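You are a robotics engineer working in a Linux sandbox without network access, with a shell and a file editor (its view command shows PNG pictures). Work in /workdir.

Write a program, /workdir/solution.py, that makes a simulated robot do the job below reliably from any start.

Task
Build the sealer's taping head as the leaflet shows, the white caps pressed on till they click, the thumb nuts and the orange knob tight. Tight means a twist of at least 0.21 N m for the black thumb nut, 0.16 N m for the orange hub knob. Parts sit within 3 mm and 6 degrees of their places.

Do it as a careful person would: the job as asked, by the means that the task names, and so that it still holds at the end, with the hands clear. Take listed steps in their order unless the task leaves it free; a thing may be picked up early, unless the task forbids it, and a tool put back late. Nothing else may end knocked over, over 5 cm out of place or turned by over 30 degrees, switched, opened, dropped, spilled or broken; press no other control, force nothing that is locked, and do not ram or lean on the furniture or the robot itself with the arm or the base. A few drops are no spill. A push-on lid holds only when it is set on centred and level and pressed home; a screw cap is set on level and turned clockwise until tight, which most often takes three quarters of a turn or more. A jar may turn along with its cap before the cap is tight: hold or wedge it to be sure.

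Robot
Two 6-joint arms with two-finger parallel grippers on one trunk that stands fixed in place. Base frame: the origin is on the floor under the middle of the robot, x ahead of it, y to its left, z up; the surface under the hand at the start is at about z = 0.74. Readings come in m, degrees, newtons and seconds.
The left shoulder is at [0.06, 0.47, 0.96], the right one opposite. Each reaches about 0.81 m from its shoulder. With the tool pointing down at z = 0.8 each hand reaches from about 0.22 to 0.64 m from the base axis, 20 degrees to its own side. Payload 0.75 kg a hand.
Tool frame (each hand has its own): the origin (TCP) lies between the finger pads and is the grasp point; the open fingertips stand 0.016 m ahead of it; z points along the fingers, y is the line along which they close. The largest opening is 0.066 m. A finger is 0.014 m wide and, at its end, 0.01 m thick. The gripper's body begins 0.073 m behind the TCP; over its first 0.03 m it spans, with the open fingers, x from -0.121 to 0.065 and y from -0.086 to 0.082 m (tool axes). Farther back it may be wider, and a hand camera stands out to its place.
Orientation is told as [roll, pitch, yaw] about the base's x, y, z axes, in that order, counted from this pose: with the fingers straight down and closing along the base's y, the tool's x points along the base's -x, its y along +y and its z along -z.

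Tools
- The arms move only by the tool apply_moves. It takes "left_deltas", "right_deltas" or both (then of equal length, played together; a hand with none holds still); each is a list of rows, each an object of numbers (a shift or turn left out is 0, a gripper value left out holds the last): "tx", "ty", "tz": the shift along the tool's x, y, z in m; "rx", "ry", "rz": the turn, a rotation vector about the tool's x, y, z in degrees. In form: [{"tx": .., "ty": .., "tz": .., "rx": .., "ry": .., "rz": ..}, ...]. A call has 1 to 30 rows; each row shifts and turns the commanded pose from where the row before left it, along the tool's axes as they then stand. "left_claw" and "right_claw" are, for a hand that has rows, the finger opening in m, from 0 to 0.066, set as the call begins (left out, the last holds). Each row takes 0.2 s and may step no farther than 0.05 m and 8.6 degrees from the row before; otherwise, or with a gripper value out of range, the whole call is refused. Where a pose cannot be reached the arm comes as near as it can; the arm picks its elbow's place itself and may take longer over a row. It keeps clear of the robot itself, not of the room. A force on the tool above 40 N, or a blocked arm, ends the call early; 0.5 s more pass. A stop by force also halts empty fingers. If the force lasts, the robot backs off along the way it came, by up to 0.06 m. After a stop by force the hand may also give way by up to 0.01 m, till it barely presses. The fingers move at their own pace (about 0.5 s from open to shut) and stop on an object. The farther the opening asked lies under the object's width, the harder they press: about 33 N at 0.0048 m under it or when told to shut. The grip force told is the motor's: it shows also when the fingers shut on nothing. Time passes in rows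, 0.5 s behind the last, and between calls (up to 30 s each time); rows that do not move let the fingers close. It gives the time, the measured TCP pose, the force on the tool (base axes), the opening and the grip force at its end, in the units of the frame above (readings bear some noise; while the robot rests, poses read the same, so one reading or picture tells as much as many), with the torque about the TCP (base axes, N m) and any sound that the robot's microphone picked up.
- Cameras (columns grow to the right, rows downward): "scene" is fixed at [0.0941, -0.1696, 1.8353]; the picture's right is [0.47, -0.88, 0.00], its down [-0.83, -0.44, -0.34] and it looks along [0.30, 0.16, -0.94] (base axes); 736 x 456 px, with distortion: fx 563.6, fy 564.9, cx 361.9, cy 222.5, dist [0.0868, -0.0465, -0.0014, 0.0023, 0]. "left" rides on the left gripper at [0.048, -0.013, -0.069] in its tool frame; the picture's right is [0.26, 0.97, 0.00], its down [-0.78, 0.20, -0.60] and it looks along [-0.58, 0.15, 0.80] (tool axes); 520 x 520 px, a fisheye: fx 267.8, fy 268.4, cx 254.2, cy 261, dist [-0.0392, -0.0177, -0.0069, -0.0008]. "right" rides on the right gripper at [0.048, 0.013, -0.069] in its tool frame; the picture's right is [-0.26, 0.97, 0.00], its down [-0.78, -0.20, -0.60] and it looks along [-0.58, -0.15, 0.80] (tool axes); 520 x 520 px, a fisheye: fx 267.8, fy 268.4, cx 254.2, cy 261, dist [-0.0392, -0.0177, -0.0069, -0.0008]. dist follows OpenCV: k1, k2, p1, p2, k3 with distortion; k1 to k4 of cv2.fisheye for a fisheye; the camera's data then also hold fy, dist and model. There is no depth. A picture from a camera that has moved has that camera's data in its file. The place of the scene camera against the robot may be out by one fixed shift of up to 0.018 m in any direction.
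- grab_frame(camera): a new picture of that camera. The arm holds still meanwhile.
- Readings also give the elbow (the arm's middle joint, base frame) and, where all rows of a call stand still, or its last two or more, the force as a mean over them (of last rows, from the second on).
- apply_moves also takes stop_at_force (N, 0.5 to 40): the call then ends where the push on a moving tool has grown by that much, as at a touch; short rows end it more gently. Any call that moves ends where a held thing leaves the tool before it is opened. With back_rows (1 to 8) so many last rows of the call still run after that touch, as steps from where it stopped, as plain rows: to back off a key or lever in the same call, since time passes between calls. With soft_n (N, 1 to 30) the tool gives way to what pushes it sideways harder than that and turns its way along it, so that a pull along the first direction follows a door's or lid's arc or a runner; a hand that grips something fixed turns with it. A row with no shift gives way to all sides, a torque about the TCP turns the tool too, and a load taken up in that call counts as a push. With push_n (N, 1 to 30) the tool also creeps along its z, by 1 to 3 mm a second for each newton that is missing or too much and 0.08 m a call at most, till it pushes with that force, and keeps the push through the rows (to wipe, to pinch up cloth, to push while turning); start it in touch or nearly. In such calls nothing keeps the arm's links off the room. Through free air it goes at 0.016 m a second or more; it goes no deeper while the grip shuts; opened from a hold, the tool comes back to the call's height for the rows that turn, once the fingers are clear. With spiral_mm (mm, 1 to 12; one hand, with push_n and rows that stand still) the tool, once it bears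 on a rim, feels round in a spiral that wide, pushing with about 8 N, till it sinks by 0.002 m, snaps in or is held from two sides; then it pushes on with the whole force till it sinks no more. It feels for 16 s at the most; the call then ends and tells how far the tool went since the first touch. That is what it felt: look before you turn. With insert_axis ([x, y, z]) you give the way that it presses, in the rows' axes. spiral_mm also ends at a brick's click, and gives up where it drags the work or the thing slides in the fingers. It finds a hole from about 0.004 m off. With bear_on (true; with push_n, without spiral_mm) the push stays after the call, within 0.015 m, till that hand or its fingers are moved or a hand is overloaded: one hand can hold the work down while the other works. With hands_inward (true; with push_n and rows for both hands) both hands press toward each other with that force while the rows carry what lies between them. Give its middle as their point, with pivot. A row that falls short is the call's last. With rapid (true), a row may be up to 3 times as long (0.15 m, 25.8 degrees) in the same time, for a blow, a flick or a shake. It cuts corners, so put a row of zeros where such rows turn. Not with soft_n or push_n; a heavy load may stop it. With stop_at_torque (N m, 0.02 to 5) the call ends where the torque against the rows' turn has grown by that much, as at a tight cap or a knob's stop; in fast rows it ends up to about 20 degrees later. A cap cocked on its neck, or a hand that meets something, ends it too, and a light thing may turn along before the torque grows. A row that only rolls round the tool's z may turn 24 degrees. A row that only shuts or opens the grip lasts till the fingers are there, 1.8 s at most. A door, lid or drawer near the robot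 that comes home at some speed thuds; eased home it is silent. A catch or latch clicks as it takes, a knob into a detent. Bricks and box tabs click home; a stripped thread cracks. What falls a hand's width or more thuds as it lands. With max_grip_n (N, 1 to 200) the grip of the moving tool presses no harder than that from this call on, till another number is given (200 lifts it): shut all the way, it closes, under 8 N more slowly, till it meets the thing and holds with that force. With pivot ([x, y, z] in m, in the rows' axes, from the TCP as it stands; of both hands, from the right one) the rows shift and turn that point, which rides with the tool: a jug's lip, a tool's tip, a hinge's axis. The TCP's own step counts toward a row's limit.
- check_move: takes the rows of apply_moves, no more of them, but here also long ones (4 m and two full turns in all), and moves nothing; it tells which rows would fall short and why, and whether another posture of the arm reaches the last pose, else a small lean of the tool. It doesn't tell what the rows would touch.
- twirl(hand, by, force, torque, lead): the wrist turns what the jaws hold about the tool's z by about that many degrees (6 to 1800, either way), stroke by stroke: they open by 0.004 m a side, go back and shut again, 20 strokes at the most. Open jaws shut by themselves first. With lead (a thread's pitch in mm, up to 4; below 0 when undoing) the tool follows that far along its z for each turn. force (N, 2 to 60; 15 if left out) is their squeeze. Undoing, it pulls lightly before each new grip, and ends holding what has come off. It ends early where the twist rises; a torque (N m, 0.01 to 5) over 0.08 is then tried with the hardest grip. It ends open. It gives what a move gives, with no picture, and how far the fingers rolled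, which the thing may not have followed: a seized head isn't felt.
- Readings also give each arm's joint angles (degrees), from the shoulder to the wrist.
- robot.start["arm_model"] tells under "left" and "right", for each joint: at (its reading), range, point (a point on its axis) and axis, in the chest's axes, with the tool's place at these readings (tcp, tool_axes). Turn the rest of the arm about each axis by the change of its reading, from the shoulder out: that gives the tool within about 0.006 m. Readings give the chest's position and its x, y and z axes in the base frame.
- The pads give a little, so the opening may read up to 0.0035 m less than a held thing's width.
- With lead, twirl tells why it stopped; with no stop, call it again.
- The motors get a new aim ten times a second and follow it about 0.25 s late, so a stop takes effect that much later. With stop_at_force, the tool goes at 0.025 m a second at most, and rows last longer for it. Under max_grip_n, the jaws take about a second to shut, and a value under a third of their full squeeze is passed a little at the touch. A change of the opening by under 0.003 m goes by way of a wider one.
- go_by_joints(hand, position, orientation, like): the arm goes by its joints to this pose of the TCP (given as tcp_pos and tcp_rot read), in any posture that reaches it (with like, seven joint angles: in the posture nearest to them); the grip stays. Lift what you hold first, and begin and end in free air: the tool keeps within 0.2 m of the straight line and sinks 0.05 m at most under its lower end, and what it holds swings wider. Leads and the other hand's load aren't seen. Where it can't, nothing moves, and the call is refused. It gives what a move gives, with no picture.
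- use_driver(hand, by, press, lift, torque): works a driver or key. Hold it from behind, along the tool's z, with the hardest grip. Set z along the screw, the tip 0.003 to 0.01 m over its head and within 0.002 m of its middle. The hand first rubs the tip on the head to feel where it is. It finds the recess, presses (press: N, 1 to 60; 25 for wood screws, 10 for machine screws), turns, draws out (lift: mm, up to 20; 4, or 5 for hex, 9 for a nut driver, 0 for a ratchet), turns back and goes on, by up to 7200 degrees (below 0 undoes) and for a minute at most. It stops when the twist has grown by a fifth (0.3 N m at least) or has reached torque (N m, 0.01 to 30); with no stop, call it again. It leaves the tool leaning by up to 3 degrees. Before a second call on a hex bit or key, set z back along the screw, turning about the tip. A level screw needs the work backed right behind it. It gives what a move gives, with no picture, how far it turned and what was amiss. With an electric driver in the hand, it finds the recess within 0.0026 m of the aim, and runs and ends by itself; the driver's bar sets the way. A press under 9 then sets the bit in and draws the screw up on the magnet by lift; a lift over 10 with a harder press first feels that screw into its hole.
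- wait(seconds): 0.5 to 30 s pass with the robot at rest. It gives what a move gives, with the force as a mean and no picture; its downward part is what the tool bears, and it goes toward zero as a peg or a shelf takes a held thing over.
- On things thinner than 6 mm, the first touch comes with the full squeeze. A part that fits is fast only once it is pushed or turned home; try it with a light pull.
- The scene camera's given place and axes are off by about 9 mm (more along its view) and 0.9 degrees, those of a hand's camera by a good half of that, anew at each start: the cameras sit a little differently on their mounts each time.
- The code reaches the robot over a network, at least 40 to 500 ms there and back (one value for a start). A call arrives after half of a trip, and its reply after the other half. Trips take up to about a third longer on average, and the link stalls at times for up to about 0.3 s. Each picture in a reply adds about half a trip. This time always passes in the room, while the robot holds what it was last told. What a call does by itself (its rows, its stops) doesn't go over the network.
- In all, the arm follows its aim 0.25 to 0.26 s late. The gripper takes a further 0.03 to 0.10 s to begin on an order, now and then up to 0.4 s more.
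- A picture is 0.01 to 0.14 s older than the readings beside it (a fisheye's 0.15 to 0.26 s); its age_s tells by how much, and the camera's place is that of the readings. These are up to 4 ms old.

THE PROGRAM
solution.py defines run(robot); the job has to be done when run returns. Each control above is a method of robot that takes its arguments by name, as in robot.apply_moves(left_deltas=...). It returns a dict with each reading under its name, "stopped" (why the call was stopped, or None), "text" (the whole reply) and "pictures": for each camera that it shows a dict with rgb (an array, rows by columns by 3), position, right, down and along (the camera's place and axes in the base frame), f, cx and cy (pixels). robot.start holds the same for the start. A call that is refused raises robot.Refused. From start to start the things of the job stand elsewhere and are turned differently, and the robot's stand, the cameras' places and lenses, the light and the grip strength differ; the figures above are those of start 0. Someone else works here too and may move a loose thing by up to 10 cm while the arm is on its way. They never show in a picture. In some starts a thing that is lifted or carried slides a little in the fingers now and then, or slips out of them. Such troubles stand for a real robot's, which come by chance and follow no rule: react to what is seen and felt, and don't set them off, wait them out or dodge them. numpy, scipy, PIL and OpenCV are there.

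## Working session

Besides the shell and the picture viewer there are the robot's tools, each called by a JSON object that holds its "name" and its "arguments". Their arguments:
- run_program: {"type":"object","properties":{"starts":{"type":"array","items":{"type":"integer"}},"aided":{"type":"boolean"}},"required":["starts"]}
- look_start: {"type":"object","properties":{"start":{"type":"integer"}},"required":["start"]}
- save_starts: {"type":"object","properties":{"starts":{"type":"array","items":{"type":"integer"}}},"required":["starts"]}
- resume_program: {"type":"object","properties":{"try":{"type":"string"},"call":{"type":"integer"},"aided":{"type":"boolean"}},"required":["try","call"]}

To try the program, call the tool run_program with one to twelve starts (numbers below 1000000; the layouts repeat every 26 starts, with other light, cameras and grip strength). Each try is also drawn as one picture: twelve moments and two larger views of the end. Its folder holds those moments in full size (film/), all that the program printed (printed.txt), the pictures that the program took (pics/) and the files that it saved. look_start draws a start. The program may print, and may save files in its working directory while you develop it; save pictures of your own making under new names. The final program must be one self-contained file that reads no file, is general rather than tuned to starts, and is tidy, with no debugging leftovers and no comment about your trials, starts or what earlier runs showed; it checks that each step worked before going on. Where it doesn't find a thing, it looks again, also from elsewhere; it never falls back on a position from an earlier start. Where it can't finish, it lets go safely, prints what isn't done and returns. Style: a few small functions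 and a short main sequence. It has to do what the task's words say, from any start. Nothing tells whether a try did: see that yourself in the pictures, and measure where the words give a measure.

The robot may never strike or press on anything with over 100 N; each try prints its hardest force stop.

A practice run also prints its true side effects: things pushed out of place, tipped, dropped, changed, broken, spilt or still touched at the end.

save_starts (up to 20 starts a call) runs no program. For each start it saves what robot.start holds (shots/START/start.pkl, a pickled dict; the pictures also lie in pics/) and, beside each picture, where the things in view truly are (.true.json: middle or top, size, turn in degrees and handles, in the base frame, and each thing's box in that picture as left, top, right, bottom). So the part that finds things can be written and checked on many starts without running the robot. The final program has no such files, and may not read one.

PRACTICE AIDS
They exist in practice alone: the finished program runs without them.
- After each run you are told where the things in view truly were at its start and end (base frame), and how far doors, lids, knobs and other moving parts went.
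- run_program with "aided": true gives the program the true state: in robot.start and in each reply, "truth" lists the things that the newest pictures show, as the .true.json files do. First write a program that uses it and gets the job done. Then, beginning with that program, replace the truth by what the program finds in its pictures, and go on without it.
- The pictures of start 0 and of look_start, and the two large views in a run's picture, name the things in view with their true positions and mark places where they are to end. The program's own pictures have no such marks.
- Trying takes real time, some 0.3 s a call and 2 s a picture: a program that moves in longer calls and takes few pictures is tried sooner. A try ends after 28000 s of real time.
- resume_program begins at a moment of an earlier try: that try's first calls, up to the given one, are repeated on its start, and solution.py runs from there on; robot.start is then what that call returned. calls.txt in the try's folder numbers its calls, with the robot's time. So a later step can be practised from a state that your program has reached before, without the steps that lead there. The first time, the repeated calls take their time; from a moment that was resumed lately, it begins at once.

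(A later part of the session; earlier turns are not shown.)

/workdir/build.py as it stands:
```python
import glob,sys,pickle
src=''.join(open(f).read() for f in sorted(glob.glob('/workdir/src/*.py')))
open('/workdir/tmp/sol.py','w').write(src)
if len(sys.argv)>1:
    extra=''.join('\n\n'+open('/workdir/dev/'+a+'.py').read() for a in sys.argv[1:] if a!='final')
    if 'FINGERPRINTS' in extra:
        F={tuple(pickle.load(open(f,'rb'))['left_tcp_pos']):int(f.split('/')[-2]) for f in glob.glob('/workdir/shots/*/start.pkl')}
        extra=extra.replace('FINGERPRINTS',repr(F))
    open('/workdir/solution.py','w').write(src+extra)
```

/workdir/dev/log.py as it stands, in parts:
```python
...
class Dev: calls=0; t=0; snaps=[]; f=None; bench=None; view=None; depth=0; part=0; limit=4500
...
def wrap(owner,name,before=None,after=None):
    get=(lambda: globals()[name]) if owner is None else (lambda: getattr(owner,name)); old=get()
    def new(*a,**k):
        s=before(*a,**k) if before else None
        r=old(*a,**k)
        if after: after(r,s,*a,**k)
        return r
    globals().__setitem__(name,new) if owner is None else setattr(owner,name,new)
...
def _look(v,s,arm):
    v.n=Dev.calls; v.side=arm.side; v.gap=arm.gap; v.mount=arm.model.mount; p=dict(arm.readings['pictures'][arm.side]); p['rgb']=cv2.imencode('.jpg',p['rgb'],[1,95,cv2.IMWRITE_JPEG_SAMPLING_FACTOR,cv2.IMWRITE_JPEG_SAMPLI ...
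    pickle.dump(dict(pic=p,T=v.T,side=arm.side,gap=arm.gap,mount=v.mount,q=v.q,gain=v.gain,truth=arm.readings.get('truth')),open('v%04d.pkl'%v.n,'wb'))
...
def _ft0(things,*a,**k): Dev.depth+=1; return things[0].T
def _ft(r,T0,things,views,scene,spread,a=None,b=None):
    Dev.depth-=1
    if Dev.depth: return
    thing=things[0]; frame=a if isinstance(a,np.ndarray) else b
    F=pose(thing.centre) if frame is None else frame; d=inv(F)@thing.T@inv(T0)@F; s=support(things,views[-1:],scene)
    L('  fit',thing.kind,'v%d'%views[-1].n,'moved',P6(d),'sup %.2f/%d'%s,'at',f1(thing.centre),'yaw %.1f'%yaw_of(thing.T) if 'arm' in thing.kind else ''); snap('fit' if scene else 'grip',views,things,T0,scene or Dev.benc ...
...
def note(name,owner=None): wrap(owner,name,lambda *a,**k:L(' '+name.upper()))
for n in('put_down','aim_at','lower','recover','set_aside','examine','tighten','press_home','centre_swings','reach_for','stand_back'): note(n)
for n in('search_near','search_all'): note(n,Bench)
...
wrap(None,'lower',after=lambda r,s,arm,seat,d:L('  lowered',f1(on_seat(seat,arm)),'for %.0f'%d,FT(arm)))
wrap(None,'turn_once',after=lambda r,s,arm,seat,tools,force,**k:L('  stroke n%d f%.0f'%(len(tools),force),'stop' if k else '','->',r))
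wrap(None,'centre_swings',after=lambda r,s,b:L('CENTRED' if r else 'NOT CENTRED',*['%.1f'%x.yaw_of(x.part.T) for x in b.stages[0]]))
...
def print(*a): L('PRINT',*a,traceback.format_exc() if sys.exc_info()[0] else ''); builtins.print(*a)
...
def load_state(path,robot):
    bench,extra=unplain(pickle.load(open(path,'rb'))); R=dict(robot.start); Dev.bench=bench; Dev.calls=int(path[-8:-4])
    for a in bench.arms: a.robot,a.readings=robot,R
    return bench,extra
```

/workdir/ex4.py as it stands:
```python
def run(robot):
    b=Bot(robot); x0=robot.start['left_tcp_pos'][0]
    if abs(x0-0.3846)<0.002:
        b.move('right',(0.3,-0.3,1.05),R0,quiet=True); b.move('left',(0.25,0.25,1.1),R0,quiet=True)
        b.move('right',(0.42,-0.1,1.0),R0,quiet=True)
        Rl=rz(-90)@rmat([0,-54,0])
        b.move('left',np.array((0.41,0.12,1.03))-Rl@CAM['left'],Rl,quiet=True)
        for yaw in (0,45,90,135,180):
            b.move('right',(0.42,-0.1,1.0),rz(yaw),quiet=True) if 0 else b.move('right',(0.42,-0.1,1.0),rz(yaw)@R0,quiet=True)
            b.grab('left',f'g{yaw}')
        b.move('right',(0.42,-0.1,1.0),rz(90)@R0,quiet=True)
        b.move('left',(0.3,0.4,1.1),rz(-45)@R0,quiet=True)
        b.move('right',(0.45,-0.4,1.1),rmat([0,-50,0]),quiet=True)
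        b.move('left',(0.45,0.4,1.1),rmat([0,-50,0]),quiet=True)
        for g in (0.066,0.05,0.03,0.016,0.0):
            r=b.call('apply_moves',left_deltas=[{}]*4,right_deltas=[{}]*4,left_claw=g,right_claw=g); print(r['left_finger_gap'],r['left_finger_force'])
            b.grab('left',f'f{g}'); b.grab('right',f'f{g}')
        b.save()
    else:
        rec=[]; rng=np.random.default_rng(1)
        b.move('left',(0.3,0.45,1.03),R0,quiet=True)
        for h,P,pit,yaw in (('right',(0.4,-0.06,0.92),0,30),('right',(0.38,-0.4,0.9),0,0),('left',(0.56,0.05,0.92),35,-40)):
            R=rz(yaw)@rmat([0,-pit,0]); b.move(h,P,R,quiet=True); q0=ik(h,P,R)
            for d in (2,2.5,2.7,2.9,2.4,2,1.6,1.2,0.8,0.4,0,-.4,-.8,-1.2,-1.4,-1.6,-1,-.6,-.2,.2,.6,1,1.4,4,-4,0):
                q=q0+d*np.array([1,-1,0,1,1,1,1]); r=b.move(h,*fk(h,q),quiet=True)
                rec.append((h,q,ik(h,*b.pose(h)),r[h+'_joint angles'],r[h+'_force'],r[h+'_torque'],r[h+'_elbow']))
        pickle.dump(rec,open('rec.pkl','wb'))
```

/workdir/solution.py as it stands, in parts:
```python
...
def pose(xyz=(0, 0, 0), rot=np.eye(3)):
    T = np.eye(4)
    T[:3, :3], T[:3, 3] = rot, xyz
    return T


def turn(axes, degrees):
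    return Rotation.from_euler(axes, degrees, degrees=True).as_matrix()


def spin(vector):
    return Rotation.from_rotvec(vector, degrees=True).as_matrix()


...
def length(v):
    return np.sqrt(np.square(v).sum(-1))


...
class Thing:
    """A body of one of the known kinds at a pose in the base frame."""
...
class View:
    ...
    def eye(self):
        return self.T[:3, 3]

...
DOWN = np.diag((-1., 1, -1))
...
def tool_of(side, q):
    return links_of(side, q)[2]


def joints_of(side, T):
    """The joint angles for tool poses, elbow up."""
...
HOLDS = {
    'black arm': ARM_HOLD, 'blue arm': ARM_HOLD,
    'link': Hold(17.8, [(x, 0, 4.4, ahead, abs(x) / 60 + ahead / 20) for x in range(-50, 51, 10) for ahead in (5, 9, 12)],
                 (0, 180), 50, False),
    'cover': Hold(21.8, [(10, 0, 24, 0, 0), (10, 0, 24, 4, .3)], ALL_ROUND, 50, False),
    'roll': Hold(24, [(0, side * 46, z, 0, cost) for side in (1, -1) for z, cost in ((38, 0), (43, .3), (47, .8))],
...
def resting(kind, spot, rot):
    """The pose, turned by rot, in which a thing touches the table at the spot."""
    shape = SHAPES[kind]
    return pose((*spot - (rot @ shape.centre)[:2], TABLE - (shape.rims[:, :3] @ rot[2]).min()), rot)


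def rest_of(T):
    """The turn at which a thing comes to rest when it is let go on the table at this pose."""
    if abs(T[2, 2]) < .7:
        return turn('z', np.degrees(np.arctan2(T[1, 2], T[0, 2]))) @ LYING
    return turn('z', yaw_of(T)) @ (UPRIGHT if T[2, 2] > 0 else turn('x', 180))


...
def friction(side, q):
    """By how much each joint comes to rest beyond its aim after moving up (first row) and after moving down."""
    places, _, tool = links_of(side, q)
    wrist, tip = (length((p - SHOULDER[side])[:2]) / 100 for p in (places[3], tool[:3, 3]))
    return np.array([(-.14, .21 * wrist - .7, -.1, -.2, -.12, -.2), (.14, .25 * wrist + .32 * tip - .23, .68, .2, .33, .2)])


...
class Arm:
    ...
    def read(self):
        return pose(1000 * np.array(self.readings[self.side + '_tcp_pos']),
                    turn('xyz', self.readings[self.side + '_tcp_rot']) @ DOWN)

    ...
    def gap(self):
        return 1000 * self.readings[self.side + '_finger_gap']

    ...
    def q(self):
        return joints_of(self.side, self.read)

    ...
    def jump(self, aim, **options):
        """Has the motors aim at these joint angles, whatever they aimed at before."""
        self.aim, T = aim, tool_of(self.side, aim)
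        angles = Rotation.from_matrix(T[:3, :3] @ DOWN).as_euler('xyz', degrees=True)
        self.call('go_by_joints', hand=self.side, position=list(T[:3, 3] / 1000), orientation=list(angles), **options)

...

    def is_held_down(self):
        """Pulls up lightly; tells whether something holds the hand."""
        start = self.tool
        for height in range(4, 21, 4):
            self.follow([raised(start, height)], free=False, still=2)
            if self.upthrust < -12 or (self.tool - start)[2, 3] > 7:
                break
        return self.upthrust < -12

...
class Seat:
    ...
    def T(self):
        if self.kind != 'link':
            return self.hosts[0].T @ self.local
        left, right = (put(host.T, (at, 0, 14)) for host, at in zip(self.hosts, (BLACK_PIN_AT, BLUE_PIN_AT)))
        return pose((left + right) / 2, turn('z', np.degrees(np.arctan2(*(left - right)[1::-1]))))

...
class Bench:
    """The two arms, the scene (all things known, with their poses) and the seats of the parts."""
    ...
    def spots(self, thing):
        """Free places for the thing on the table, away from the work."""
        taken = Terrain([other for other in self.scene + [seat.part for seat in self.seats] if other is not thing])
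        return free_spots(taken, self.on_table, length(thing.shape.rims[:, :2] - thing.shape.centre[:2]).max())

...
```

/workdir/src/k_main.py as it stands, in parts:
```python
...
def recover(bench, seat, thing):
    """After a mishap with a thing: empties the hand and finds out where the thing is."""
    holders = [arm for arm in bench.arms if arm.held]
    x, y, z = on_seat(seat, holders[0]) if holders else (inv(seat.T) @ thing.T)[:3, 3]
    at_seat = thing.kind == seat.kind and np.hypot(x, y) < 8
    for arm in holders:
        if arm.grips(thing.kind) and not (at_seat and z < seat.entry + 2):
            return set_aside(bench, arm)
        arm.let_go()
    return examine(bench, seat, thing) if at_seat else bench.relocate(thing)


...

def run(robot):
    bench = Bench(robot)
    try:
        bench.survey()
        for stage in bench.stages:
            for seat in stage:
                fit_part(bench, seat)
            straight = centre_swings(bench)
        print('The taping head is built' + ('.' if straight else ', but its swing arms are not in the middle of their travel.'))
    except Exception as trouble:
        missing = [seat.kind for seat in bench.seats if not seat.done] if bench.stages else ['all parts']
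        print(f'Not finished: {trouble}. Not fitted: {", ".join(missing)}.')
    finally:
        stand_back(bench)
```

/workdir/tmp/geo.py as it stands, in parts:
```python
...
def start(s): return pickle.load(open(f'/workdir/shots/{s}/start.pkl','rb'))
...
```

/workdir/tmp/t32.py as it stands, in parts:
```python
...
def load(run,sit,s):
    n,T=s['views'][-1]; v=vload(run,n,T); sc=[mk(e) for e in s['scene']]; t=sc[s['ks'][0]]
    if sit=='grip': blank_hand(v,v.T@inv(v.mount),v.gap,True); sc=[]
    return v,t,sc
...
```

```bash
cd /workdir; sed -i 's/def _ft(r,T0,things,views,scene,spread,a=None,b=None):/def _ft(r,T0,things,views,scene,spread,a=None,b=None,**kw):/' dev/log.py; python3 build.py log try3; ls runs/015_start5 | grep -v '^v0'; cat > tmp/mock.py <<'EOF'
"""Control-flow smoke test of solution.py (dev build) with a kinematic mock robot and stubbed vision."""
import sys,os,pickle,glob,random; sys.path.insert(0,'/workdir'); os.makedirs('/tmp/mock',exist_ok=True); os.chdir('/tmp/mock'); os.system('rm -f /tmp/mock/*')
import solution as S, numpy as np
from solution import pose,turn,spin,DOWN,Rotation,inv
run=sys.argv[1]; fail=float(sys.argv[2]) if len(sys.argv)>2 else 0; random.seed(int(sys.argv[3]) if len(sys.argv)>3 else 0)
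st=pickle.load(open('/workdir/shots/%s/start.pkl'%run.split('start')[1],'rb'))
class R:
    class Refused(Exception): pass
    def __init__(s): s.start=st; s.cmd={}; s.q={}; s.gap={'left':66,'right':66}; s.t=0; s.want=None; s.turns=0; s.r=dict(st)
    def out(s,h,**k):
        a=S.joints_of(h,s.cmd[h]); f=S.friction(h,a); s.q[h]=np.clip(s.q.get(h,a),a+f[0],a+f[1]); T=S.tool_of(h,s.q[h]); s.t+=1; s.T=T
        s.r.update({h+'_tcp_pos':T[:3,3]/1000,h+'_tcp_rot':Rotation.from_matrix(T[:3,:3]@DOWN).as_euler('xyz',degrees=True),h+'_finger_gap':s.gap[h]/1000,h+'_force':[0,0,0],h+'_torque':[0,0,0],'time':s.t,'stopped':None,'text':''}); s.r.update(k); return dict(s.r)
    def go_by_joints(s,hand,position,orientation,like=None): s.cmd[hand]=pose(1000*np.array(position),turn('xyz',orientation)@DOWN); return s.out(hand)
    def grab_frame(s,camera):
        r=s.out(camera); T=s.T@arms[camera].told_mount; p=dict(st['pictures'][camera]); p.update(position=T[:3,3]/1000,right=T[:3,0],down=T[:3,1],along=T[:3,2]); r['pictures']={camera:p}; return r
    def apply_moves(s,**k):
        h='left' if 'left_deltas' in k else 'right'; rows=k[h+'_deltas']; assert 1<=len(rows)<=30; extra={}
        for r in rows:
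            t=np.array([r.get(n,0) for n in('tx','ty','tz')]); w=np.array([r.get(n,0) for n in('rx','ry','rz')]); assert S.length(t)<=.05 and S.length(w)<=8.6
            s.cmd[h]=s.cmd[h]@pose(1000*t,spin(w))
        if h+'_claw' in k: s.gap[h]=k[h+'_claw']*1000 or (s.want or 0); s.want=None
        names=[f.name for f in S.traceback.extract_stack()]
        if 'is_held_down' in names: extra[h+'_force']=[0,0,-15]
        if 'press_home' in names and 'push' in names: extra['text']='heard: snap'
        if 'turn_once' in names and s.gap[h]<36 and len(rows)>2:
            s.turns+=1
            if s.turns%6 in(4,5): extra[h+'_torque']=[0,0,.5]
        if random.random()<fail:
            if random.random()<.5: extra['stopped']='force'
            elif arms[h].held: s.gap[h]=0
        s.t+=.2*len(rows)
        return s.out(h,**extra)
robot=R(); bench,_=S.load_state(sorted(glob.glob('/workdir/runs/%s/state*.pkl'%run))[0],robot); arms={a.side:a for a in bench.arms}
for a in bench.arms: a.jump(S.joints_of(a.side,a.home))
S.align=lambda look,frame,spread,reach:(np.eye(4),np.zeros(6),np.eye(6)); S.support=lambda *a:(.6,200)
S.wrap(S.Arm,'grasp',lambda arm,kind,*a:setattr(robot,'want',S.HOLDS[kind].width))
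lost=[]; S.wrap(S.Bench,'relocate',lambda b,t:lost.append(t))
def ts(views,scene,*a):
    while lost:
        t=lost.pop(); scene.append(S.Thing(t.kind,S.resting(t.kind,bench.spots(t)[0],S.rest_of(t.T))))
S.take_stock=ts; S.Bench.survey=lambda s:None; S.Bench=lambda r:bench; S.Dev.limit=1e9
src=open('/workdir/src/k_main.py').read(); exec(src[src.index('def run('):],S.__dict__); S.run(robot); print('calls',S.Dev.calls)
EOF
export OMP_NUM_THREADS=1; time python3 tmp/mock.py 015_start5; grep -c . /tmp/mock/log.txt; grep 'MISHAP\|DONE\|NOT\|CENTRED\|Error' /tmp/mock/log.txt | cut -c1-150 | head -50
```

```text
calls.txt
film
film.png
log.txt
moves.pkl
pics
printed.txt
snaps.pkl
solution.py
state0063.pkl
stock0063.pkl
The taping head is built.
calls 763
945
  88   52.2 DONE black arm
 115  116.8 DONE blue arm
 121  138.6 CENTRED -0.0 -0.1
 144  195.8 DONE link
 184  294.6 DONE red roller
 208  354.2 DONE black roller
 235  424.6 DONE cap
 285  565.2 DONE cap
 289  574.8 CENTRED -0.0 -0.1
 312  623.6 DONE white roller
 335  676.2 DONE brass roller
 358  731.8 DONE white roller
 382  788.2 DONE tube
 406  842.4 DONE tube
 431  898.8 DONE tube
 452  949.8 DONE cover
 516 1134.6 DONE nut
 581 1319.0 DONE nut
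 651 1516.8 DONE nut
 674 1566.8 DONE hub
 697 1622.0 DONE roll
 758 1778.6 DONE knob
 762 1788.8 CENTRED -0.0 -0.1
real	1m0.155s
user	0m59.205s
sys	0m0.864s
```

```bash
cd /workdir; export OMP_NUM_THREADS=1; time python3 tmp/mock.py 015_start22 0.03 1; grep 'MISHAP\|DONE\|NOT\|CENTRED\|Error\|RECOV\|ASIDE' /tmp/mock/log.txt | cut -c1-130 | head -60; grep -A25 PRINT /tmp/mock/log.txt | cut -c1-160
```

```text
The taping head is built.
calls 857
  82   42.0 MISHAP force < follow < travel < go < pick < carry_out
  82   42.0  RECOVER
 101   88.8 MISHAP something is in the way of the fingers at the black arm < pick < carry_out < fit_part < run < <module>
 101   88.8  RECOVER
 140  191.6 DONE black arm
 165  251.0 DONE blue arm
 169  260.6 CENTRED -0.0 0.2
 185  296.8 MISHAP the link slipped out of the fingers < send < follow < slide < settle < aim_at
 185  296.8  RECOVER
 189  308.0 DONE link
 214  369.4 DONE red roller
 227  399.4 MISHAP force < follow < slide < aim_at < put_on < carry_out
 227  399.4  RECOVER
 227  399.4  SET_ASIDE
 263  491.4 DONE black roller
 293  570.6 DONE cap
 323  655.4 DONE cap
 325  659.8 MISHAP force < follow < travel < go < visit < centre_swings
 329  670.0 CENTRED -0.0 0.2
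 354  732.6 DONE white roller
 377  791.0 DONE brass roller
 394  831.8 MISHAP the white roller slipped out of the fingers < send < follow < slide < lower
 394  831.8  RECOVER
 398  839.4 DONE white roller
 441  944.2 DONE tube
 467 1005.0 DONE tube
 473 1019.0 MISHAP something is in the way of the fingers at the tube < pick < carry_out < fit_part < run < <module>
 473 1019.0  RECOVER
 508 1109.4 DONE tube
 528 1160.4 DONE cover
 543 1193.0 MISHAP the nut slipped out of the fingers < send < follow < push < start_thread
 543 1193.0  RECOVER
 584 1309.6 DONE nut
 655 1505.4 DONE nut
 687 1577.8 MISHAP something is in the way of the fingers < reach_for < tighten < fit_part < run
 687 1577.8  RECOVER
 717 1662.0 MISHAP force < follow < turn_once < tighten < fit_part
 717 1662.0  RECOVER
 743 1729.8 DONE nut
 761 1775.6 MISHAP the hub slipped out of the fingers < send < follow < slide < lower
 761 1775.6  RECOVER
 767 1796.2 DONE hub
 788 1842.6 DONE roll
 852 2003.2 DONE knob
 856 2013.4 CENTRED -0.0 0.2
 856 2013.4 PRINT The taping head is built. 
 856 2013.4  STAND_BACK
 857 2019.2    l free n19 to [300.0 560.0 1020.0] miss [0.1 0.4 0.9][0.1 -0.0 -0.0] F[0.0 0.0 0.0] T[0.00 0.00 0.00]
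real	0m41.697s
user	0m40.196s
sys	0m1.492s
```

{"name": "run_program", "arguments": {"starts": [5,6,17,22,13,14,2,16]}}

```text
start 5: the program ran to its end; ended at 1528 s after 610 calls; force stops 5, the hardest at 53 N; side effects: none; picture: runs/016_start5/film.png
truly, at the start (base frame, m): black swing arm middle [0.438, 0.219, 0.773], turned 175.0 degrees; red rubber roller middle [0.465, -0.472, 0.775], turned -47.0 degrees; blue swing arm middle [0.312, 0.21, 0.773], turned -76.0 degrees; black rubber roller middle [0.377, -0.558, 0.765], turned 174.0 degrees; link bar middle [0.499, 0.294, 0.76], turned 16.0 degrees; white guide roller middle [0.324, -0.169, 0.767], turned -156.0 degrees; knurled brass roller middle [0.698, -0.347, 0.767], turned 68.0 degrees; white guide roller middle [0.625, -0.431, 0.777], turned -26.0 degrees; spacer tube middle [0.398, -0.458, 0.78], turned -7.0 degrees; spacer tube middle [0.318, -0.417, 0.78], turned 49.0 degrees; spacer tube middle [0.515, -0.567, 0.77], turned -69.0 degrees; yellow cover plate middle [0.494, 0.42, 0.773], turned 12.0 degrees; tape hub middle [0.54, -0.188, 0.773], turned -121.0 degrees; small tape roll middle [0.595, 0.076, 0.764], turned -58.0 degrees; axle cap middle [0.313, 0.013, 0.747], turned 102.0 degrees; axle cap middle [0.367, -0.247, 0.747], turned 131.0 degrees
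truly, at the end (base frame, m): black swing arm middle [0.392, 0.038, 0.789], turned -155.0 degrees; red rubber roller middle [0.339, 0.014, 0.787], turned 142.0 degrees; blue swing arm middle [0.382, -0.125, 0.789], turned 141.0 degrees; black rubber roller middle [0.349, -0.098, 0.787], turned 158.0 degrees; link bar middle [0.422, -0.037, 0.775], turned 77.0 degrees; white guide roller middle [0.315, -0.068, 0.767], turned -146.0 degrees; knurled brass roller middle [0.698, -0.347, 0.767], turned 68.0 degrees; white guide roller middle [0.625, -0.431, 0.777], turned -26.0 degrees; spacer tube middle [0.398, -0.458, 0.78], turned -6.0 degrees; spacer tube middle [0.318, -0.417, 0.78], turned 49.0 degrees; spacer tube middle [0.515, -0.567, 0.77], turned -69.0 degrees; yellow cover plate middle [0.494, 0.42, 0.773], turned 12.0 degrees; tape hub middle [0.549, -0.207, 0.773], turned -121.0 degrees; small tape roll middle [0.583, 0.151, 0.764], turned -43.0 degrees; axle cap middle [0.367, -0.247, 0.747], turned 131.0 degrees; black thumb nut middle [0.647, -0.173, 0.748], turned -52.0 degrees

start 6: the program ran to its end; ended at 753 s after 300 calls; force stops 0; side effects: none; picture: runs/016_start6/film.png
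truly, at the start (base frame, m): black swing arm middle [0.496, 0.213, 0.773], turned 9.0 degrees; red rubber roller middle [0.436, -0.319, 0.775], turned 176.0 degrees; blue swing arm middle [0.66, 0.256, 0.773], turned 19.0 degrees; black rubber roller middle [0.44, -0.218, 0.77], turned 47.0 degrees; link bar middle [0.439, 0.337, 0.76], turned -9.0 degrees; white guide roller middle [0.775, -0.345, 0.767], turned -24.0 degrees; knurled brass roller middle [0.381, -0.119, 0.767], turned 83.0 degrees; white guide roller middle [0.448, -0.517, 0.767], turned 175.0 degrees; spacer tube middle [0.487, -0.33, 0.78], turned -9.0 degrees; spacer tube middle [0.489, -0.424, 0.78], turned 174.0 degrees; spacer tube middle [0.787, -0.277, 0.77], turned 89.0 degrees; yellow cover plate middle [0.46, 0.489, 0.773], turned 161.0 degrees; tape hub middle [0.631, -0.1, 0.773], turned 22.0 degrees; small tape roll middle [0.656, 0.127, 0.764], turned 3.0 degrees; axle cap middle [0.382, -0.49, 0.747], turned -60.0 degrees; axle cap middle [0.599, -0.504, 0.747], turned -167.0 degrees
truly, at the end (base frame, m): black swing arm middle [0.443, 0.086, 0.789], turned -148.0 degrees; red rubber roller middle [0.436, -0.319, 0.775], turned 176.0 degrees; blue swing arm middle [0.608, 0.302, 0.75], turned -11.0 degrees; black rubber roller middle [0.44, -0.218, 0.77], turned 47.0 degrees; link bar middle [0.439, 0.337, 0.76], turned -9.0 degrees; white guide roller middle [0.775, -0.345, 0.767], turned -24.0 degrees; knurled brass roller middle [0.381, -0.119, 0.767], turned 83.0 degrees; spacer tube middle [0.487, -0.33, 0.78], turned -9.0 degrees; spacer tube middle [0.489, -0.424, 0.78], turned 174.0 degrees; spacer tube middle [0.787, -0.277, 0.77], turned 89.0 degrees; yellow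 cover plate middle [0.46, 0.489, 0.773], turned 161.0 degrees; tape hub middle [0.631, -0.1, 0.773], turned 22.0 degrees; small tape roll middle [0.656, 0.127, 0.764], turned 3.0 degrees; axle cap middle [0.382, -0.49, 0.747], turned -60.0 degrees; axle cap middle [0.599, -0.504, 0.747], turned -167.0 degrees; black thumb nut middle [0.702, -0.284, 0.748], turned -163.0 degrees

start 17: the program ran to its end; ended at 1438 s after 584 calls; force stops 2, the hardest at 40 N; side effects: th roller front is still touched; picture: runs/016_start17/film.png
truly, at the start (base frame, m): black swing arm middle [0.353, 0.176, 0.773], turned 25.0 degrees; red rubber roller middle [0.544, -0.31, 0.775], turned 94.0 degrees; blue swing arm middle [0.53, 0.147, 0.773], turned -52.0 degrees; black rubber roller middle [0.619, -0.555, 0.765], turned -150.0 degrees; link bar middle [0.533, 0.282, 0.76], turned -19.0 degrees; white guide roller middle [0.528, -0.212, 0.751], turned -108.0 degrees; knurled brass roller middle [0.331, -0.121, 0.767], turned 17.0 degrees; white guide roller middle [0.502, -0.247, 0.751], turned -174.0 degrees; spacer tube middle [0.386, -0.383, 0.78], turned 173.0 degrees; spacer tube middle [0.755, -0.431, 0.77], turned 6.0 degrees; spacer tube middle [0.387, -0.21, 0.782], turned 30.0 degrees; yellow cover plate middle [0.624, 0.425, 0.772], turned -43.0 degrees; tape hub middle [0.599, -0.143, 0.773], turned -92.0 degrees; small tape roll middle [0.579, 0.008, 0.764], turned -101.0 degrees; axle cap middle [0.408, -0.433, 0.757], turned 179.0 degrees; axle cap middle [0.436, -0.554, 0.747], turned -3.0 degrees
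truly, at the end (base frame, m): black swing arm middle [0.371, 0.25, 0.75], turned -165.0 degrees; red rubber roller middle [0.296, 0.559, 1.0], turned 165.0 degrees; blue swing arm middle [0.38, -0.128, 0.789], turned 147.0 degrees; black rubber roller middle [0.343, -0.104, 0.786], turned -135.0 degrees; link bar middle [0.43, -0.038, 0.768], turned -116.0 degrees; white guide roller middle [0.528, -0.212, 0.751], turned -108.0 degrees; knurled brass roller middle [0.312, 0.075, 0.767], turned 31.0 degrees; white guide roller middle [0.502, -0.247, 0.751], turned -174.0 degrees; spacer tube middle [0.386, -0.383, 0.78], turned 173.0 degrees; spacer tube middle [0.755, -0.431, 0.77], turned 6.0 degrees; spacer tube middle [0.387, -0.21, 0.782], turned 30.0 degrees; yellow cover plate middle [0.624, 0.425, 0.772], turned -43.0 degrees; tape hub middle [0.599, -0.143, 0.773], turned -92.0 degrees; small tape roll middle [0.579, 0.008, 0.764], turned -101.0 degrees; axle cap middle [0.293, 0.56, 1.032], turned 118.0 degrees; axle cap middle [0.337, 0.059, 0.749], turned 138.0 degrees

start 22: the program ran to its end; ended at 1327 s after 495 calls; force stops 8, the hardest at 60 N; side effects: none; picture: runs/016_start22/film.png
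truly, at the start (base frame, m): black swing arm middle [0.382, 0.247, 0.773], turned -148.0 degrees; red rubber roller middle [0.743, -0.315, 0.765], turned 18.0 degrees; blue swing arm middle [0.528, 0.284, 0.773], turned 158.0 degrees; black rubber roller middle [0.443, -0.151, 0.77], turned -60.0 degrees; link bar middle [0.384, 0.353, 0.76], turned -2.0 degrees; white guide roller middle [0.344, -0.256, 0.777], turned -15.0 degrees; knurled brass roller middle [0.639, -0.418, 0.754], turned -177.0 degrees; white guide roller middle [0.414, -0.446, 0.767], turned -14.0 degrees; spacer tube middle [0.639, -0.224, 0.78], turned -70.0 degrees; spacer tube middle [0.318, -0.459, 0.77], turned 79.0 degrees; spacer tube middle [0.763, -0.425, 0.77], turned -128.0 degrees; yellow cover plate middle [0.351, 0.539, 0.77], turned 86.0 degrees; tape hub middle [0.564, -0.084, 0.773], turned 83.0 degrees; small tape roll middle [0.578, 0.152, 0.764], turned 160.0 degrees; axle cap middle [0.286, -0.21, 0.747], turned -74.0 degrees; axle cap middle [0.417, -0.211, 0.757], turned -33.0 degrees
truly, at the end (base frame, m): black swing arm middle [0.394, 0.134, 0.789], turned -141.0 degrees; red rubber roller middle [0.349, 0.098, 0.787], turned 42.0 degrees; blue swing arm middle [0.382, -0.025, 0.789], turned 143.0 degrees; black rubber roller middle [0.348, 0.002, 0.786], turned 175.0 degrees; link bar middle [0.414, 0.071, 0.775], turned 75.0 degrees; white guide roller middle [0.344, -0.256, 0.777], turned -15.0 degrees; knurled brass roller middle [0.639, -0.418, 0.754], turned -177.0 degrees; white guide roller middle [0.414, -0.446, 0.767], turned -14.0 degrees; spacer tube middle [0.639, -0.224, 0.78], turned -70.0 degrees; spacer tube middle [0.318, -0.459, 0.77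], turned 79.0 degrees; spacer tube middle [0.763, -0.425, 0.77], turned -128.0 degrees; yellow cover plate middle [0.351, 0.539, 0.77], turned 86.0 degrees; tape hub middle [0.564, -0.084, 0.773], turned 83.0 degrees; small tape roll middle [0.578, 0.152, 0.764], turned 160.0 degrees; axle cap middle [0.286, -0.21, 0.747], turned -74.0 degrees; axle cap middle [0.306, -0.052, 0.747], turned -119.0 degrees

start 13: the program ran to its end; ended at 1527 s after 566 calls; force stops 5, the hardest at 40 N; side effects: none; picture: runs/016_start13/film.png
truly, at the start (base frame, m): black swing arm middle [0.482, 0.171, 0.773], turned -16.0 degrees; red rubber roller middle [0.449, -0.537, 0.765], turned 108.0 degrees; blue swing arm middle [0.341, 0.06, 0.773], turned 54.0 degrees; black rubber roller middle [0.447, -0.451, 0.775], turned 58.0 degrees; link bar middle [0.446, 0.276, 0.76], turned -9.0 degrees; white guide roller middle [0.37, -0.433, 0.777], turned 166.0 degrees; knurled brass roller middle [0.35, -0.535, 0.767], turned 142.0 degrees; white guide roller middle [0.578, -0.511, 0.751], turned 179.0 degrees; spacer tube middle [0.284, -0.41, 0.77], turned 39.0 degrees; spacer tube middle [0.422, -0.354, 0.78], turned -78.0 degrees; spacer tube middle [0.727, -0.388, 0.77], turned -80.0 degrees; yellow cover plate middle [0.528, 0.437, 0.77], turned -5.0 degrees; tape hub middle [0.578, -0.172, 0.773], turned -89.0 degrees; small tape roll middle [0.585, 0.044, 0.764], turned 86.0 degrees; axle cap middle [0.311, -0.075, 0.747], turned -108.0 degrees; axle cap middle [0.485, -0.372, 0.757], turned -136.0 degrees
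truly, at the end (base frame, m): black swing arm middle [0.482, 0.171, 0.773], turned -16.0 degrees; red rubber roller middle [0.449, -0.537, 0.765], turned 108.0 degrees; blue swing arm middle [0.341, 0.06, 0.773], turned 54.0 degrees; black rubber roller middle [0.447, -0.451, 0.775], turned 58.0 degrees; link bar middle [0.446, 0.276, 0.76], turned -9.0 degrees; white guide roller middle [0.37, -0.433, 0.777], turned 166.0 degrees; knurled brass roller middle [0.35, -0.535, 0.767], turned 142.0 degrees; white guide roller middle [0.578, -0.511, 0.751], turned 179.0 degrees; spacer tube middle [0.468, -0.183, 0.786], turned -162.0 degrees; spacer tube middle [0.468, 0.085, 0.786], turned -97.0 degrees; spacer tube middle [0.391, -0.037, 0.786], turned 20.0 degrees; yellow cover plate middle [0.431, -0.05, 0.833], turned -90.0 degrees; tape hub middle [0.566, -0.079, 0.789], turned -67.0 degrees; small tape roll middle [0.567, -0.079, 0.784], turned 145.0 degrees; axle cap middle [0.311, -0.075, 0.747], turned -108.0 degrees; axle cap middle [0.485, -0.372, 0.757], turned -136.0 degrees

start 14: the program ran to its end; ended at 1351 s after 525 calls; force stops 0; side effects: none; picture: runs/016_start14/film.png
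truly, at the start (base frame, m): black swing arm middle [0.296, 0.122, 0.773], turned -74.0 degrees; red rubber roller middle [0.734, -0.344, 0.765], turned 112.0 degrees; blue swing arm middle [0.494, 0.216, 0.773], turned 15.0 degrees; black rubber roller middle [0.517, -0.487, 0.765], turned -85.0 degrees; link bar middle [0.549, 0.315, 0.76], turned 0.0 degrees; white guide roller middle [0.626, -0.28, 0.767], turned -176.0 degrees; knurled brass roller middle [0.281, -0.028, 0.767], turned 9.0 degrees; white guide roller middle [0.355, -0.203, 0.767], turned 26.0 degrees; spacer tube middle [0.289, -0.465, 0.77], turned 26.0 degrees; spacer tube middle [0.626, -0.377, 0.747], turned -92.0 degrees; spacer tube middle [0.601, -0.156, 0.77], turned 124.0 degrees; yellow cover plate middle [0.601, 0.474, 0.772], turned -157.0 degrees; tape hub middle [0.505, -0.126, 0.773], turned -105.0 degrees; small tape roll middle [0.541, 0.056, 0.764], turned -93.0 degrees; axle cap middle [0.277, -0.208, 0.747], turned -72.0 degrees; axle cap middle [0.302, -0.109, 0.747], turned -123.0 degrees
truly, at the end (base frame, m): black swing arm middle [0.296, 0.122, 0.773], turned -74.0 degrees; red rubber roller middle [0.734, -0.344, 0.765], turned 112.0 degrees; blue swing arm middle [0.494, 0.216, 0.773], turned 15.0 degrees; black rubber roller middle [0.517, -0.487, 0.765], turned -85.0 degrees; link bar middle [0.549, 0.315, 0.76], turned 0.0 degrees; white guide roller middle [0.626, -0.28, 0.767], turned -176.0 degrees; knurled brass roller middle [0.281, -0.028, 0.767], turned 9.0 degrees; white guide roller middle [0.355, -0.203, 0.767], turned 26.0 degrees; spacer tube middle [0.418, -0.133, 0.786], turned 41.0 degrees; yellow cover plate middle [0.38, 0.001, 0.833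], turned -90.0 degrees; tape hub middle [0.515, -0.03, 0.789], turned -163.0 degrees; small tape roll middle [0.514, -0.03, 0.784], turned -80.0 degrees; axle cap middle [0.277, -0.208, 0.747], turned -72.0 degrees; axle cap middle [0.302, -0.109, 0.747], turned -123.0 degrees; black thumb nut middle [0.378, -0.533, 0.748], turned -80.0 degrees; black thumb nut middle [0.491, -0.422, 0.758], turned -88.0 degrees

start 2: the program ran to its end; ended at 1281 s after 579 calls; force stops 0; side effects: none; picture: runs/016_start2/film.png
truly, at the start (base frame, m): black swing arm middle [0.326, 0.337, 0.773], turned 19.0 degrees; red rubber roller middle [0.533, 0.158, 0.765], turned 82.0 degrees; blue swing arm middle [0.285, 0.137, 0.773], turned -44.0 degrees; black rubber roller middle [0.304, -0.415, 0.765], turned 113.0 degrees; link bar middle [0.48, 0.418, 0.76], turned -10.0 degrees; white guide roller middle [0.628, -0.187, 0.767], turned 98.0 degrees; knurled brass roller middle [0.282, -0.003, 0.767], turned -144.0 degrees; white guide roller middle [0.39, -0.264, 0.777], turned -33.0 degrees; spacer tube middle [0.293, -0.148, 0.78], turned -166.0 degrees; spacer tube middle [0.633, -0.313, 0.77], turned -149.0 degrees; spacer tube middle [0.335, -0.308, 0.78], turned 168.0 degrees; yellow cover plate middle [0.488, 0.556, 0.773], turned 17.0 degrees; tape hub middle [0.481, -0.038, 0.773], turned 41.0 degrees; small tape roll middle [0.535, 0.292, 0.764], turned -33.0 degrees; axle cap middle [0.287, 0.054, 0.747], turned 156.0 degrees; axle cap middle [0.403, -0.215, 0.757], turned 153.0 degrees
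truly, at the end (base frame, m): black swing arm middle [0.326, 0.337, 0.773], turned 19.0 degrees; red rubber roller middle [0.533, 0.158, 0.765], turned 82.0 degrees; blue swing arm middle [0.285, 0.137, 0.773], turned -44.0 degrees; black rubber roller middle [0.304, -0.415, 0.765], turned 113.0 degrees; link bar middle [0.48, 0.418, 0.76], turned -10.0 degrees; white guide roller middle [0.628, -0.187, 0.767], turned 98.0 degrees; knurled brass roller middle [0.282, -0.003, 0.767], turned -144.0 degrees; white guide roller middle [0.39, -0.264, 0.777], turned -33.0 degrees; spacer tube middle [0.417, 0.235, 0.786], turned -46.0 degrees; spacer tube middle [0.341, 0.113, 0.786], turned -158.0 degrees; spacer tube middle [0.418, -0.034, 0.786], turned 93.0 degrees; yellow cover plate middle [0.38, 0.099, 0.833], turned -90.0 degrees; tape hub middle [0.515, 0.069, 0.789], turned 74.0 degrees; small tape roll middle [0.514, 0.069, 0.784], turned -78.0 degrees; axle cap middle [0.287, 0.054, 0.747], turned 156.0 degrees; axle cap middle [0.403, -0.215, 0.757], turned 153.0 degrees

start 16: the program ran to its end; ended at 1318 s after 542 calls; force stops 0; side effects: none; picture: runs/016_start16/film.png
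truly, at the start (base frame, m): black swing arm middle [0.384, 0.225, 0.773], turned 171.0 degrees; red rubber roller middle [0.369, -0.509, 0.765], turned -57.0 degrees; blue swing arm middle [0.566, 0.238, 0.773], turned 10.0 degrees; black rubber roller middle [0.63, -0.478, 0.765], turned -161.0 degrees; link bar middle [0.382, 0.311, 0.76], turned -11.0 degrees; white guide roller middle [0.277, -0.259, 0.777], turned 84.0 degrees; knurled brass roller middle [0.28, -0.142, 0.767], turned 15.0 degrees; white guide roller middle [0.265, -0.314, 0.777], turned 119.0 degrees; spacer tube middle [0.387, -0.206, 0.758], turned 1.0 degrees; spacer tube middle [0.552, -0.183, 0.77], turned 116.0 degrees; spacer tube middle [0.463, -0.117, 0.77], turned 21.0 degrees; yellow cover plate middle [0.405, 0.497, 0.769], turned 8.0 degrees; tape hub middle [0.555, -0.092, 0.773], turned -58.0 degrees; small tape roll middle [0.537, 0.099, 0.764], turned 137.0 degrees; axle cap middle [0.504, -0.286, 0.757], turned -178.0 degrees; axle cap middle [0.261, -0.046, 0.747], turned 113.0 degrees
truly, at the end (base frame, m): black swing arm middle [0.384, 0.225, 0.773], turned 171.0 degrees; red rubber roller middle [0.369, -0.509, 0.765], turned -57.0 degrees; blue swing arm middle [0.566, 0.238, 0.773], turned 10.0 degrees; black rubber roller middle [0.63, -0.478, 0.765], turned -161.0 degrees; link bar middle [0.382, 0.311, 0.76], turned -11.0 degrees; white guide roller middle [0.277, -0.259, 0.777], turned 84.0 degrees; knurled brass roller middle [0.28, -0.142, 0.767], turned 15.0 degrees; white guide roller middle [0.265, -0.314, 0.777], turned 119.0 degrees; spacer tube middle [0.34, 0.012, 0.786], turned 97.0 degrees; spacer tube middle [0.418, -0.133, 0.786], turned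 -66.0 degrees; yellow cover plate middle [0.379, 0.001, 0.833], turned -90.0 degrees; tape hub middle [0.515, -0.03, 0.789], turned -45.0 degrees; small tape roll middle [0.516, -0.029, 0.784], turned -176.0 degrees; axle cap middle [0.504, -0.286, 0.757], turned -178.0 degrees; axle cap middle [0.261, -0.046, 0.747], turned 113.0 degrees; black thumb nut middle [0.403, -0.337, 0.758], turned -39.0 degrees
```

```bash
cd /workdir; cat > ov.sh <<'EOF'
#!/bin/bash
# ov.sh run : overview of the events of a run
grep -E 'MOVE|MISHAP|DONE|NOT ON| ON |CENTRED|UNFIN|TIME|PRINT|heard|Error' runs/$1/log.txt | sed -E 's/  */ /g; s/^ //; s/^([0-9]+) ([0-9]+)\.[0-9]/\1/; s/ roller//g; s/ open [0-9]+//; s/ tcp \[[^]]*\]//; s/final \[.*//; s/ < (fit_part|carry_out|run|<module>).*//; s/call .*heard/heard/; s/cost /c/; s/tilt //; s/ (l|r)(eft|ight) / \1 /; s/\.[0-9]([] ])/\1/g' | cut -c1-${W:-120} | awk '{printf "%s%s", ($2=="MOVE"?"\n":" | "), $0} END{print ""}'
EOF
chmod +x ov.sh; for s in 13 14 2 16; do echo == $s; ./ov.sh 016_start$s; done
```

```text
== 13

63 MOVE hub(578 -172 773 t0L s0.39) r c0 20>20  | 67 MISHAP the hub is not where it was < pick
77 MOVE hub(643 -181 772 t0L s0.39) r c0 25>25  | 100 DONE hub
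100 MOVE roll(585 43 764 t0L s0.49) r c5 45>45  | 111 MISHAP stopped in row 5 (right hand): the force on the tool passed its limit at 40 N (the readings are from after th | 113 MISHAP stopped in row 7 (right hand): the force on the tool passed its limit at 40 N (the readings are from after th | 115 MISHAP stopped in row 7 (right hand): the force on the tool passed its limit at 40 N (the readings are from after th | 117 MISHAP stopped in row 7 (right hand): the force on the tool passed its limit at 40 N (the readings are from after th | 119 MISHAP stopped in row 5 (right hand): the force on the tool passed its limit at 40 N (the readings are from after th
126 MOVE roll(633 -190 764 t0L s0.09) r c1 -15>-15  | 155 DONE roll
155 MOVE knob(407 -263 753 t22 s0.51) r c4 13>30  | 181 ON knob | 294 DONE knob
294 MOVE tube(422 -354 780 t0L s0.45) r c1 35>35  | 322 DONE tube
322 MOVE tube(283 -410 770 t0L s0.48) r c0 -5>-5  | 352 DONE tube
352 MOVE tube(726 -388 770 t0L s0.46) r c1 30>30  | 378 DONE tube
378 MOVE cover(528 434 770 t12 s0.61) l c0 15>25  | 405 DONE cover
405 MOVE nut(318 -237 748 t0L s0.52) r c1 35>35  | 430 ON nut | 566 DONE nut | 566 TIME
== 14

63 MOVE roll(541 56 764 t0L s0.50) l c0 -15>-15 via [574 120 740]
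80 MOVE hub(505 -126 773 t0L s0.41) r c0 20>20  | 109 DONE hub
109 MOVE roll(575 119 764 t0L s0.56) l c2 30>30  | 137 DONE roll
137 MOVE knob(468 -321 760 t0L s0.49) r c1 25>25  | 163 ON knob | 296 DONE knob
296 MOVE tube(601 -156 770 t0L s0.48) r c2 40>40  | 320 DONE tube
320 MOVE tube(289 -465 770 t0L s0.47) r c0 -5>-5  | 345 DONE tube
345 MOVE tube(626 -376 748 t90L s0.51) r c6 -30>60  | 372 DONE tube
372 MOVE cover(601 473 773 t8 s0.61) l c0 13>5  | 394 DONE cover
394 MOVE nut(281 -307 759 t0L s0.54) r c2 40>40  | 421 ON nut | 525 DONE nut | 525 TIME
== 2

63 MOVE tube(293 -147 780 t0L s0.50) l c0 25>25  | 96 DONE tube
96 MOVE tube(335 -307 780 t0L s0.50) r c0 5>5  | 124 DONE tube
124 MOVE tube(634 -312 770 t0L s0.46) r c0 -25>-25  | 153 DONE tube
153 MOVE nut(448 109 752 t29 s0.37) l c2 -14>25 via [264 234 740]
173 MOVE cover(488 557 774 t0L s0.61) l c0 0>0  | 200 DONE cover
200 MOVE nut(264 234 748 t0L s0.47) l c0 0>0  | 241 ON nut | 497 MISHAP the robot refused a move: 232.83064365386963 is not a number from 1 to 200 < call < send < set_gap < grasp | 499 MISHAP the fingers missed the nut < grasp < turn_once < tighten | 502 ON nut | 522 DONE nut
522 MOVE hub(482 -37 773 t0L s0.38) l c1 25>25  | 550 DONE hub
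550 MOVE roll(535 294 764 t0L s0.53) l c1 0>0  | 578 DONE roll | 578 TIME
== 16

63 MOVE tube(462 -118 770 t0L s0.53) r c2 40>40  | 90 DONE tube
90 MOVE tube(551 -184 770 t0L s0.50) r c0 -5>-5  | 115 DONE tube
115 MOVE tube(387 -206 758 t90L s0.42) r c4 -35>55  | 141 DONE tube
141 MOVE cover(405 497 770 t7 s0.56) l c0 2>-5  | 170 DONE cover
170 MOVE nut(578 -279 758 t0L s0.60) r c2 40>40  | 216 ON nut | 321 DONE nut
321 MOVE hub(554 -93 773 t0L s0.40) r c0 20>20  | 348 DONE hub
348 MOVE roll(538 99 764 t0L s0.50) l c2 30>30  | 375 DONE roll
375 MOVE knob(407 -420 760 t0L s0.52) r c0 20>20  | 401 ON knob | 542 DONE knob | 542 TIME
```

```bash
cd /workdir; for s in 5 6 17 22; do echo == $s; ./ov.sh 016_start$s; done
```

```text
== 5

63 MOVE black arm(439 218 773 t0L s0.47) l c0 -0>0  | 92 DONE black arm
92 MOVE blue arm(314 210 773 t0L s0.50) l c4 -45>-45  | 126 DONE blue arm | 145 CENTRED 0 0.8
145 MOVE link(501 293 761 t0L s0.51) l c1 15>15  | 178 DONE link
178 MOVE cap(315 12 746 t0L s0.52) l c0 0>0 via [312 90 740]
197 MOVE red(466 -473 775 t0L s0.74) r c0 0>0  | 228 DONE red
228 MOVE black(378 -558 765 t0L s0.76) r c0 0>-0  | 273 MISHAP the black did not go onto its post < put_on
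282 MOVE black(329 -48 765 t0L s0.61) r c0 0>0  | 307 DONE black
307 MOVE cap(312 90 746 t0L s0.65) l c0 0>-9  | 312 MISHAP the cap is not where it was < pick
323 MOVE cap(329 158 746 t0L s0.49) l c0 0>-9  | 340 MISHAP the hand is held up < follow < slide < aim_at < put_on | 358 NOT ON cap
358 MOVE cap(347 -210 744 t0 s0.57) r c0 -0>0 via [312 0 740] | 362 MISHAP the cap is not where it was < pick
434 MOVE white(325 -170 767 t0L s0.68) r c0 -0>0 via [316 0 740] | 446 MISHAP stopped in row 22 (right hand): the force on the tool passed its limit at 45 N (the readings are from after t | 448 MISHAP stopped in row 23 (right hand): the force on the tool passed its limit at 53 N (the readings are from after t | 451 MISHAP stopped in row 11 (right hand): the force on the tool passed its limit at 48 N (the readings are from after t | 454 MISHAP the hand is held up < follow < travel < go < put_down < set_aside
462 MOVE white(316 -69 767 t0L s0.60) r c0 0>0 via [316 0 740] | 470 MISHAP something is in the way of the fingers at the white < pick
543 MOVE cap(314 -70 746 t0L s0.23) r c0 0>0 via [312 0 740] | 547 MISHAP stopped in row 5 (right hand): the force on the tool passed its limit at 46 N (the readings are from after th
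557 MOVE hub(541 -189 773 t0L s0.40) r c0 0>0 via [550 -208 740]
575 MOVE hub(550 -208 773 t0L s0.36) r c0 0>0 via [550 -208 740]
591 MOVE roll(597 74 764 t0L s0.50) l c0 -25>-25 via [584 150 740] | 610 UNFINISHED the cap could not be fitted: stopped in row 5 (right hand): the force on the tool passed its limit at 46  | 610 TIME
== 6

63 MOVE black arm(495 213 773 t0L s0.49) l c0 0>0  | 92 DONE black arm
92 MOVE blue arm(659 256 773 t0L s0.52) l c5 -10>-10 via [441 270 740] | 104 MISHAP the blue arm slipped out of the fingers < send < follow < travel < go < put_down | 300 UNFINISHED no blue arm was found
== 17

63 MOVE black arm(352 177 773 t0L s0.49) l c0 0>0  | 88 DONE black arm
88 MOVE brass(331 -120 766 t0L s0.58) r c0 0>0 via [314 -50 740] | 93 MISHAP the brass is not where it was < pick
103 MOVE blue arm(530 147 773 t0L s0.50) l c4 0>0 via [374 148 740]
123 MOVE blue arm(355 183 773 t0L s0.44) r c2 -40>-40  | 151 DONE blue arm | 155 CENTRED 0 -0.8
155 MOVE link(532 283 761 t0L s0.44) l c1 15>15  | 180 DONE link
180 MOVE brass(343 -34 766 t0L s0.58) r c0 10>10 via [314 74 740]
201 MOVE red(544 -309 775 t0L s0.75) r c0 0>-0  | 237 DONE red
237 MOVE black(619 -555 765 t0L s0.77) r c0 -5>-5  | 262 DONE black
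262 MOVE cap(408 -433 756 t0L s0.50) r c0 -0>-0  | 285 ON cap | 299 heard: snap | 301 DONE cap
301 MOVE cap(436 -553 746 t0L s0.53) r c0 0>-2  | 399 NOT ON cap | 523 UNFINISHED no cap was found | 539 MISHAP stopped in row 12 (left hand): the arm was blocked; the commanded pose is now the measured one < follow < tra | 540 heard: pop | stopped in row 7 (left hand): the force on the tool passed its limit at 40 N | 541 MISHAP stopped in row 7 (left hand): the force on the tool passed its limit at 40 N (the readings are from after the | 543 MISHAP stopped in row 7 (left hand): the force on the tool passed its limit at 40 N (the readings are from after the | 555 MISHAP something is in the way of the fingers < reach_for < centre_swings | 572 MISHAP the hands cannot get at the black arm < best_grasp < centre_swings | 576 MISHAP the hands cannot get at the black arm < best_grasp < centre_swings | 580 MISHAP the hands cannot get at the black arm < best_grasp < centre_swings | 584 MISHAP the hands cannot get at the black arm < best_grasp < centre_swings | 584 NOT CENTRED 16 -0.5 | 584 TIME
== 22

63 MOVE nut(327 96 748 t0L s0.50) l c0 0>0 via [314 48 740]
80 MOVE black arm(383 247 773 t0L s0.42) l c0 0>0  | 106 DONE black arm
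106 MOVE blue arm(529 284 773 t0L s0.47) l c0 -20>-20  | 158 NOT ON blue arm
158 MOVE blue arm(377 -38 798 t2 s0.39) r c0 -2>0  | 187 DONE blue arm | 192 CENTRED 0 0.3
192 MOVE link(385 353 761 t0L s0.41) l c0 -10>-10  | 220 DONE link
220 MOVE red(744 -315 765 t0L s0.77) r c2 40>40  | 260 DONE red
260 MOVE black(444 -150 770 t13 s0.70) r c0 -8>5  | 299 DONE black
299 MOVE cap(418 -211 756 t0L s0.63) r c1 20>20  | 328 MISHAP the hand is held up < follow < slide < aim_at < put_on
335 MOVE cap(312 -47 746 t0L s0.39) l c6 25>72  | 348 MISHAP stopped in row 6 (left hand): the force on the tool passed its limit at 44 N (the readings are from after the
356 MOVE cap(312 -51 746 t0L s0.66) l c5 25>72  | 367 MISHAP stopped in row 8 (left hand): the force on the tool passed its limit at 48 N (the readings are from after the
375 MOVE cap(311 -51 746 t0L s0.68) l c5 20>71  | 386 MISHAP stopped in row 12 (left hand): the force on the tool passed its limit at 54 N (the readings are from after th
394 MOVE cap(310 -53 746 t0L s0.63) l c5 20>71  | 406 MISHAP stopped in row 11 (left hand): the force on the tool passed its limit at 46 N (the readings are from after th
414 MOVE cap(310 -52 746 t0L s0.62) l c5 25>72  | 425 MISHAP stopped in row 6 (left hand): the force on the tool passed its limit at 46 N (the readings are from after the
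433 MOVE cap(310 -53 746 t0L s0.59) l c5 25>72  | 446 MISHAP stopped in row 6 (left hand): the force on the tool passed its limit at 47 N (the readings are from after the
454 MOVE cap(309 -53 746 t0L s0.63) l c5 20>71  | 467 MISHAP stopped in row 11 (left hand): the force on the tool passed its limit at 60 N (the readings are from after th
475 MOVE cap(308 -52 746 t0L s0.65) l c5 20>71  | 487 MISHAP stopped in row 11 (left hand): the force on the tool passed its limit at 47 N (the readings are from after th | 495 UNFINISHED the cap could not be fitted: stopped in row 11 (left hand): the force on the tool passed its limit at 47  | 495 TIME
```

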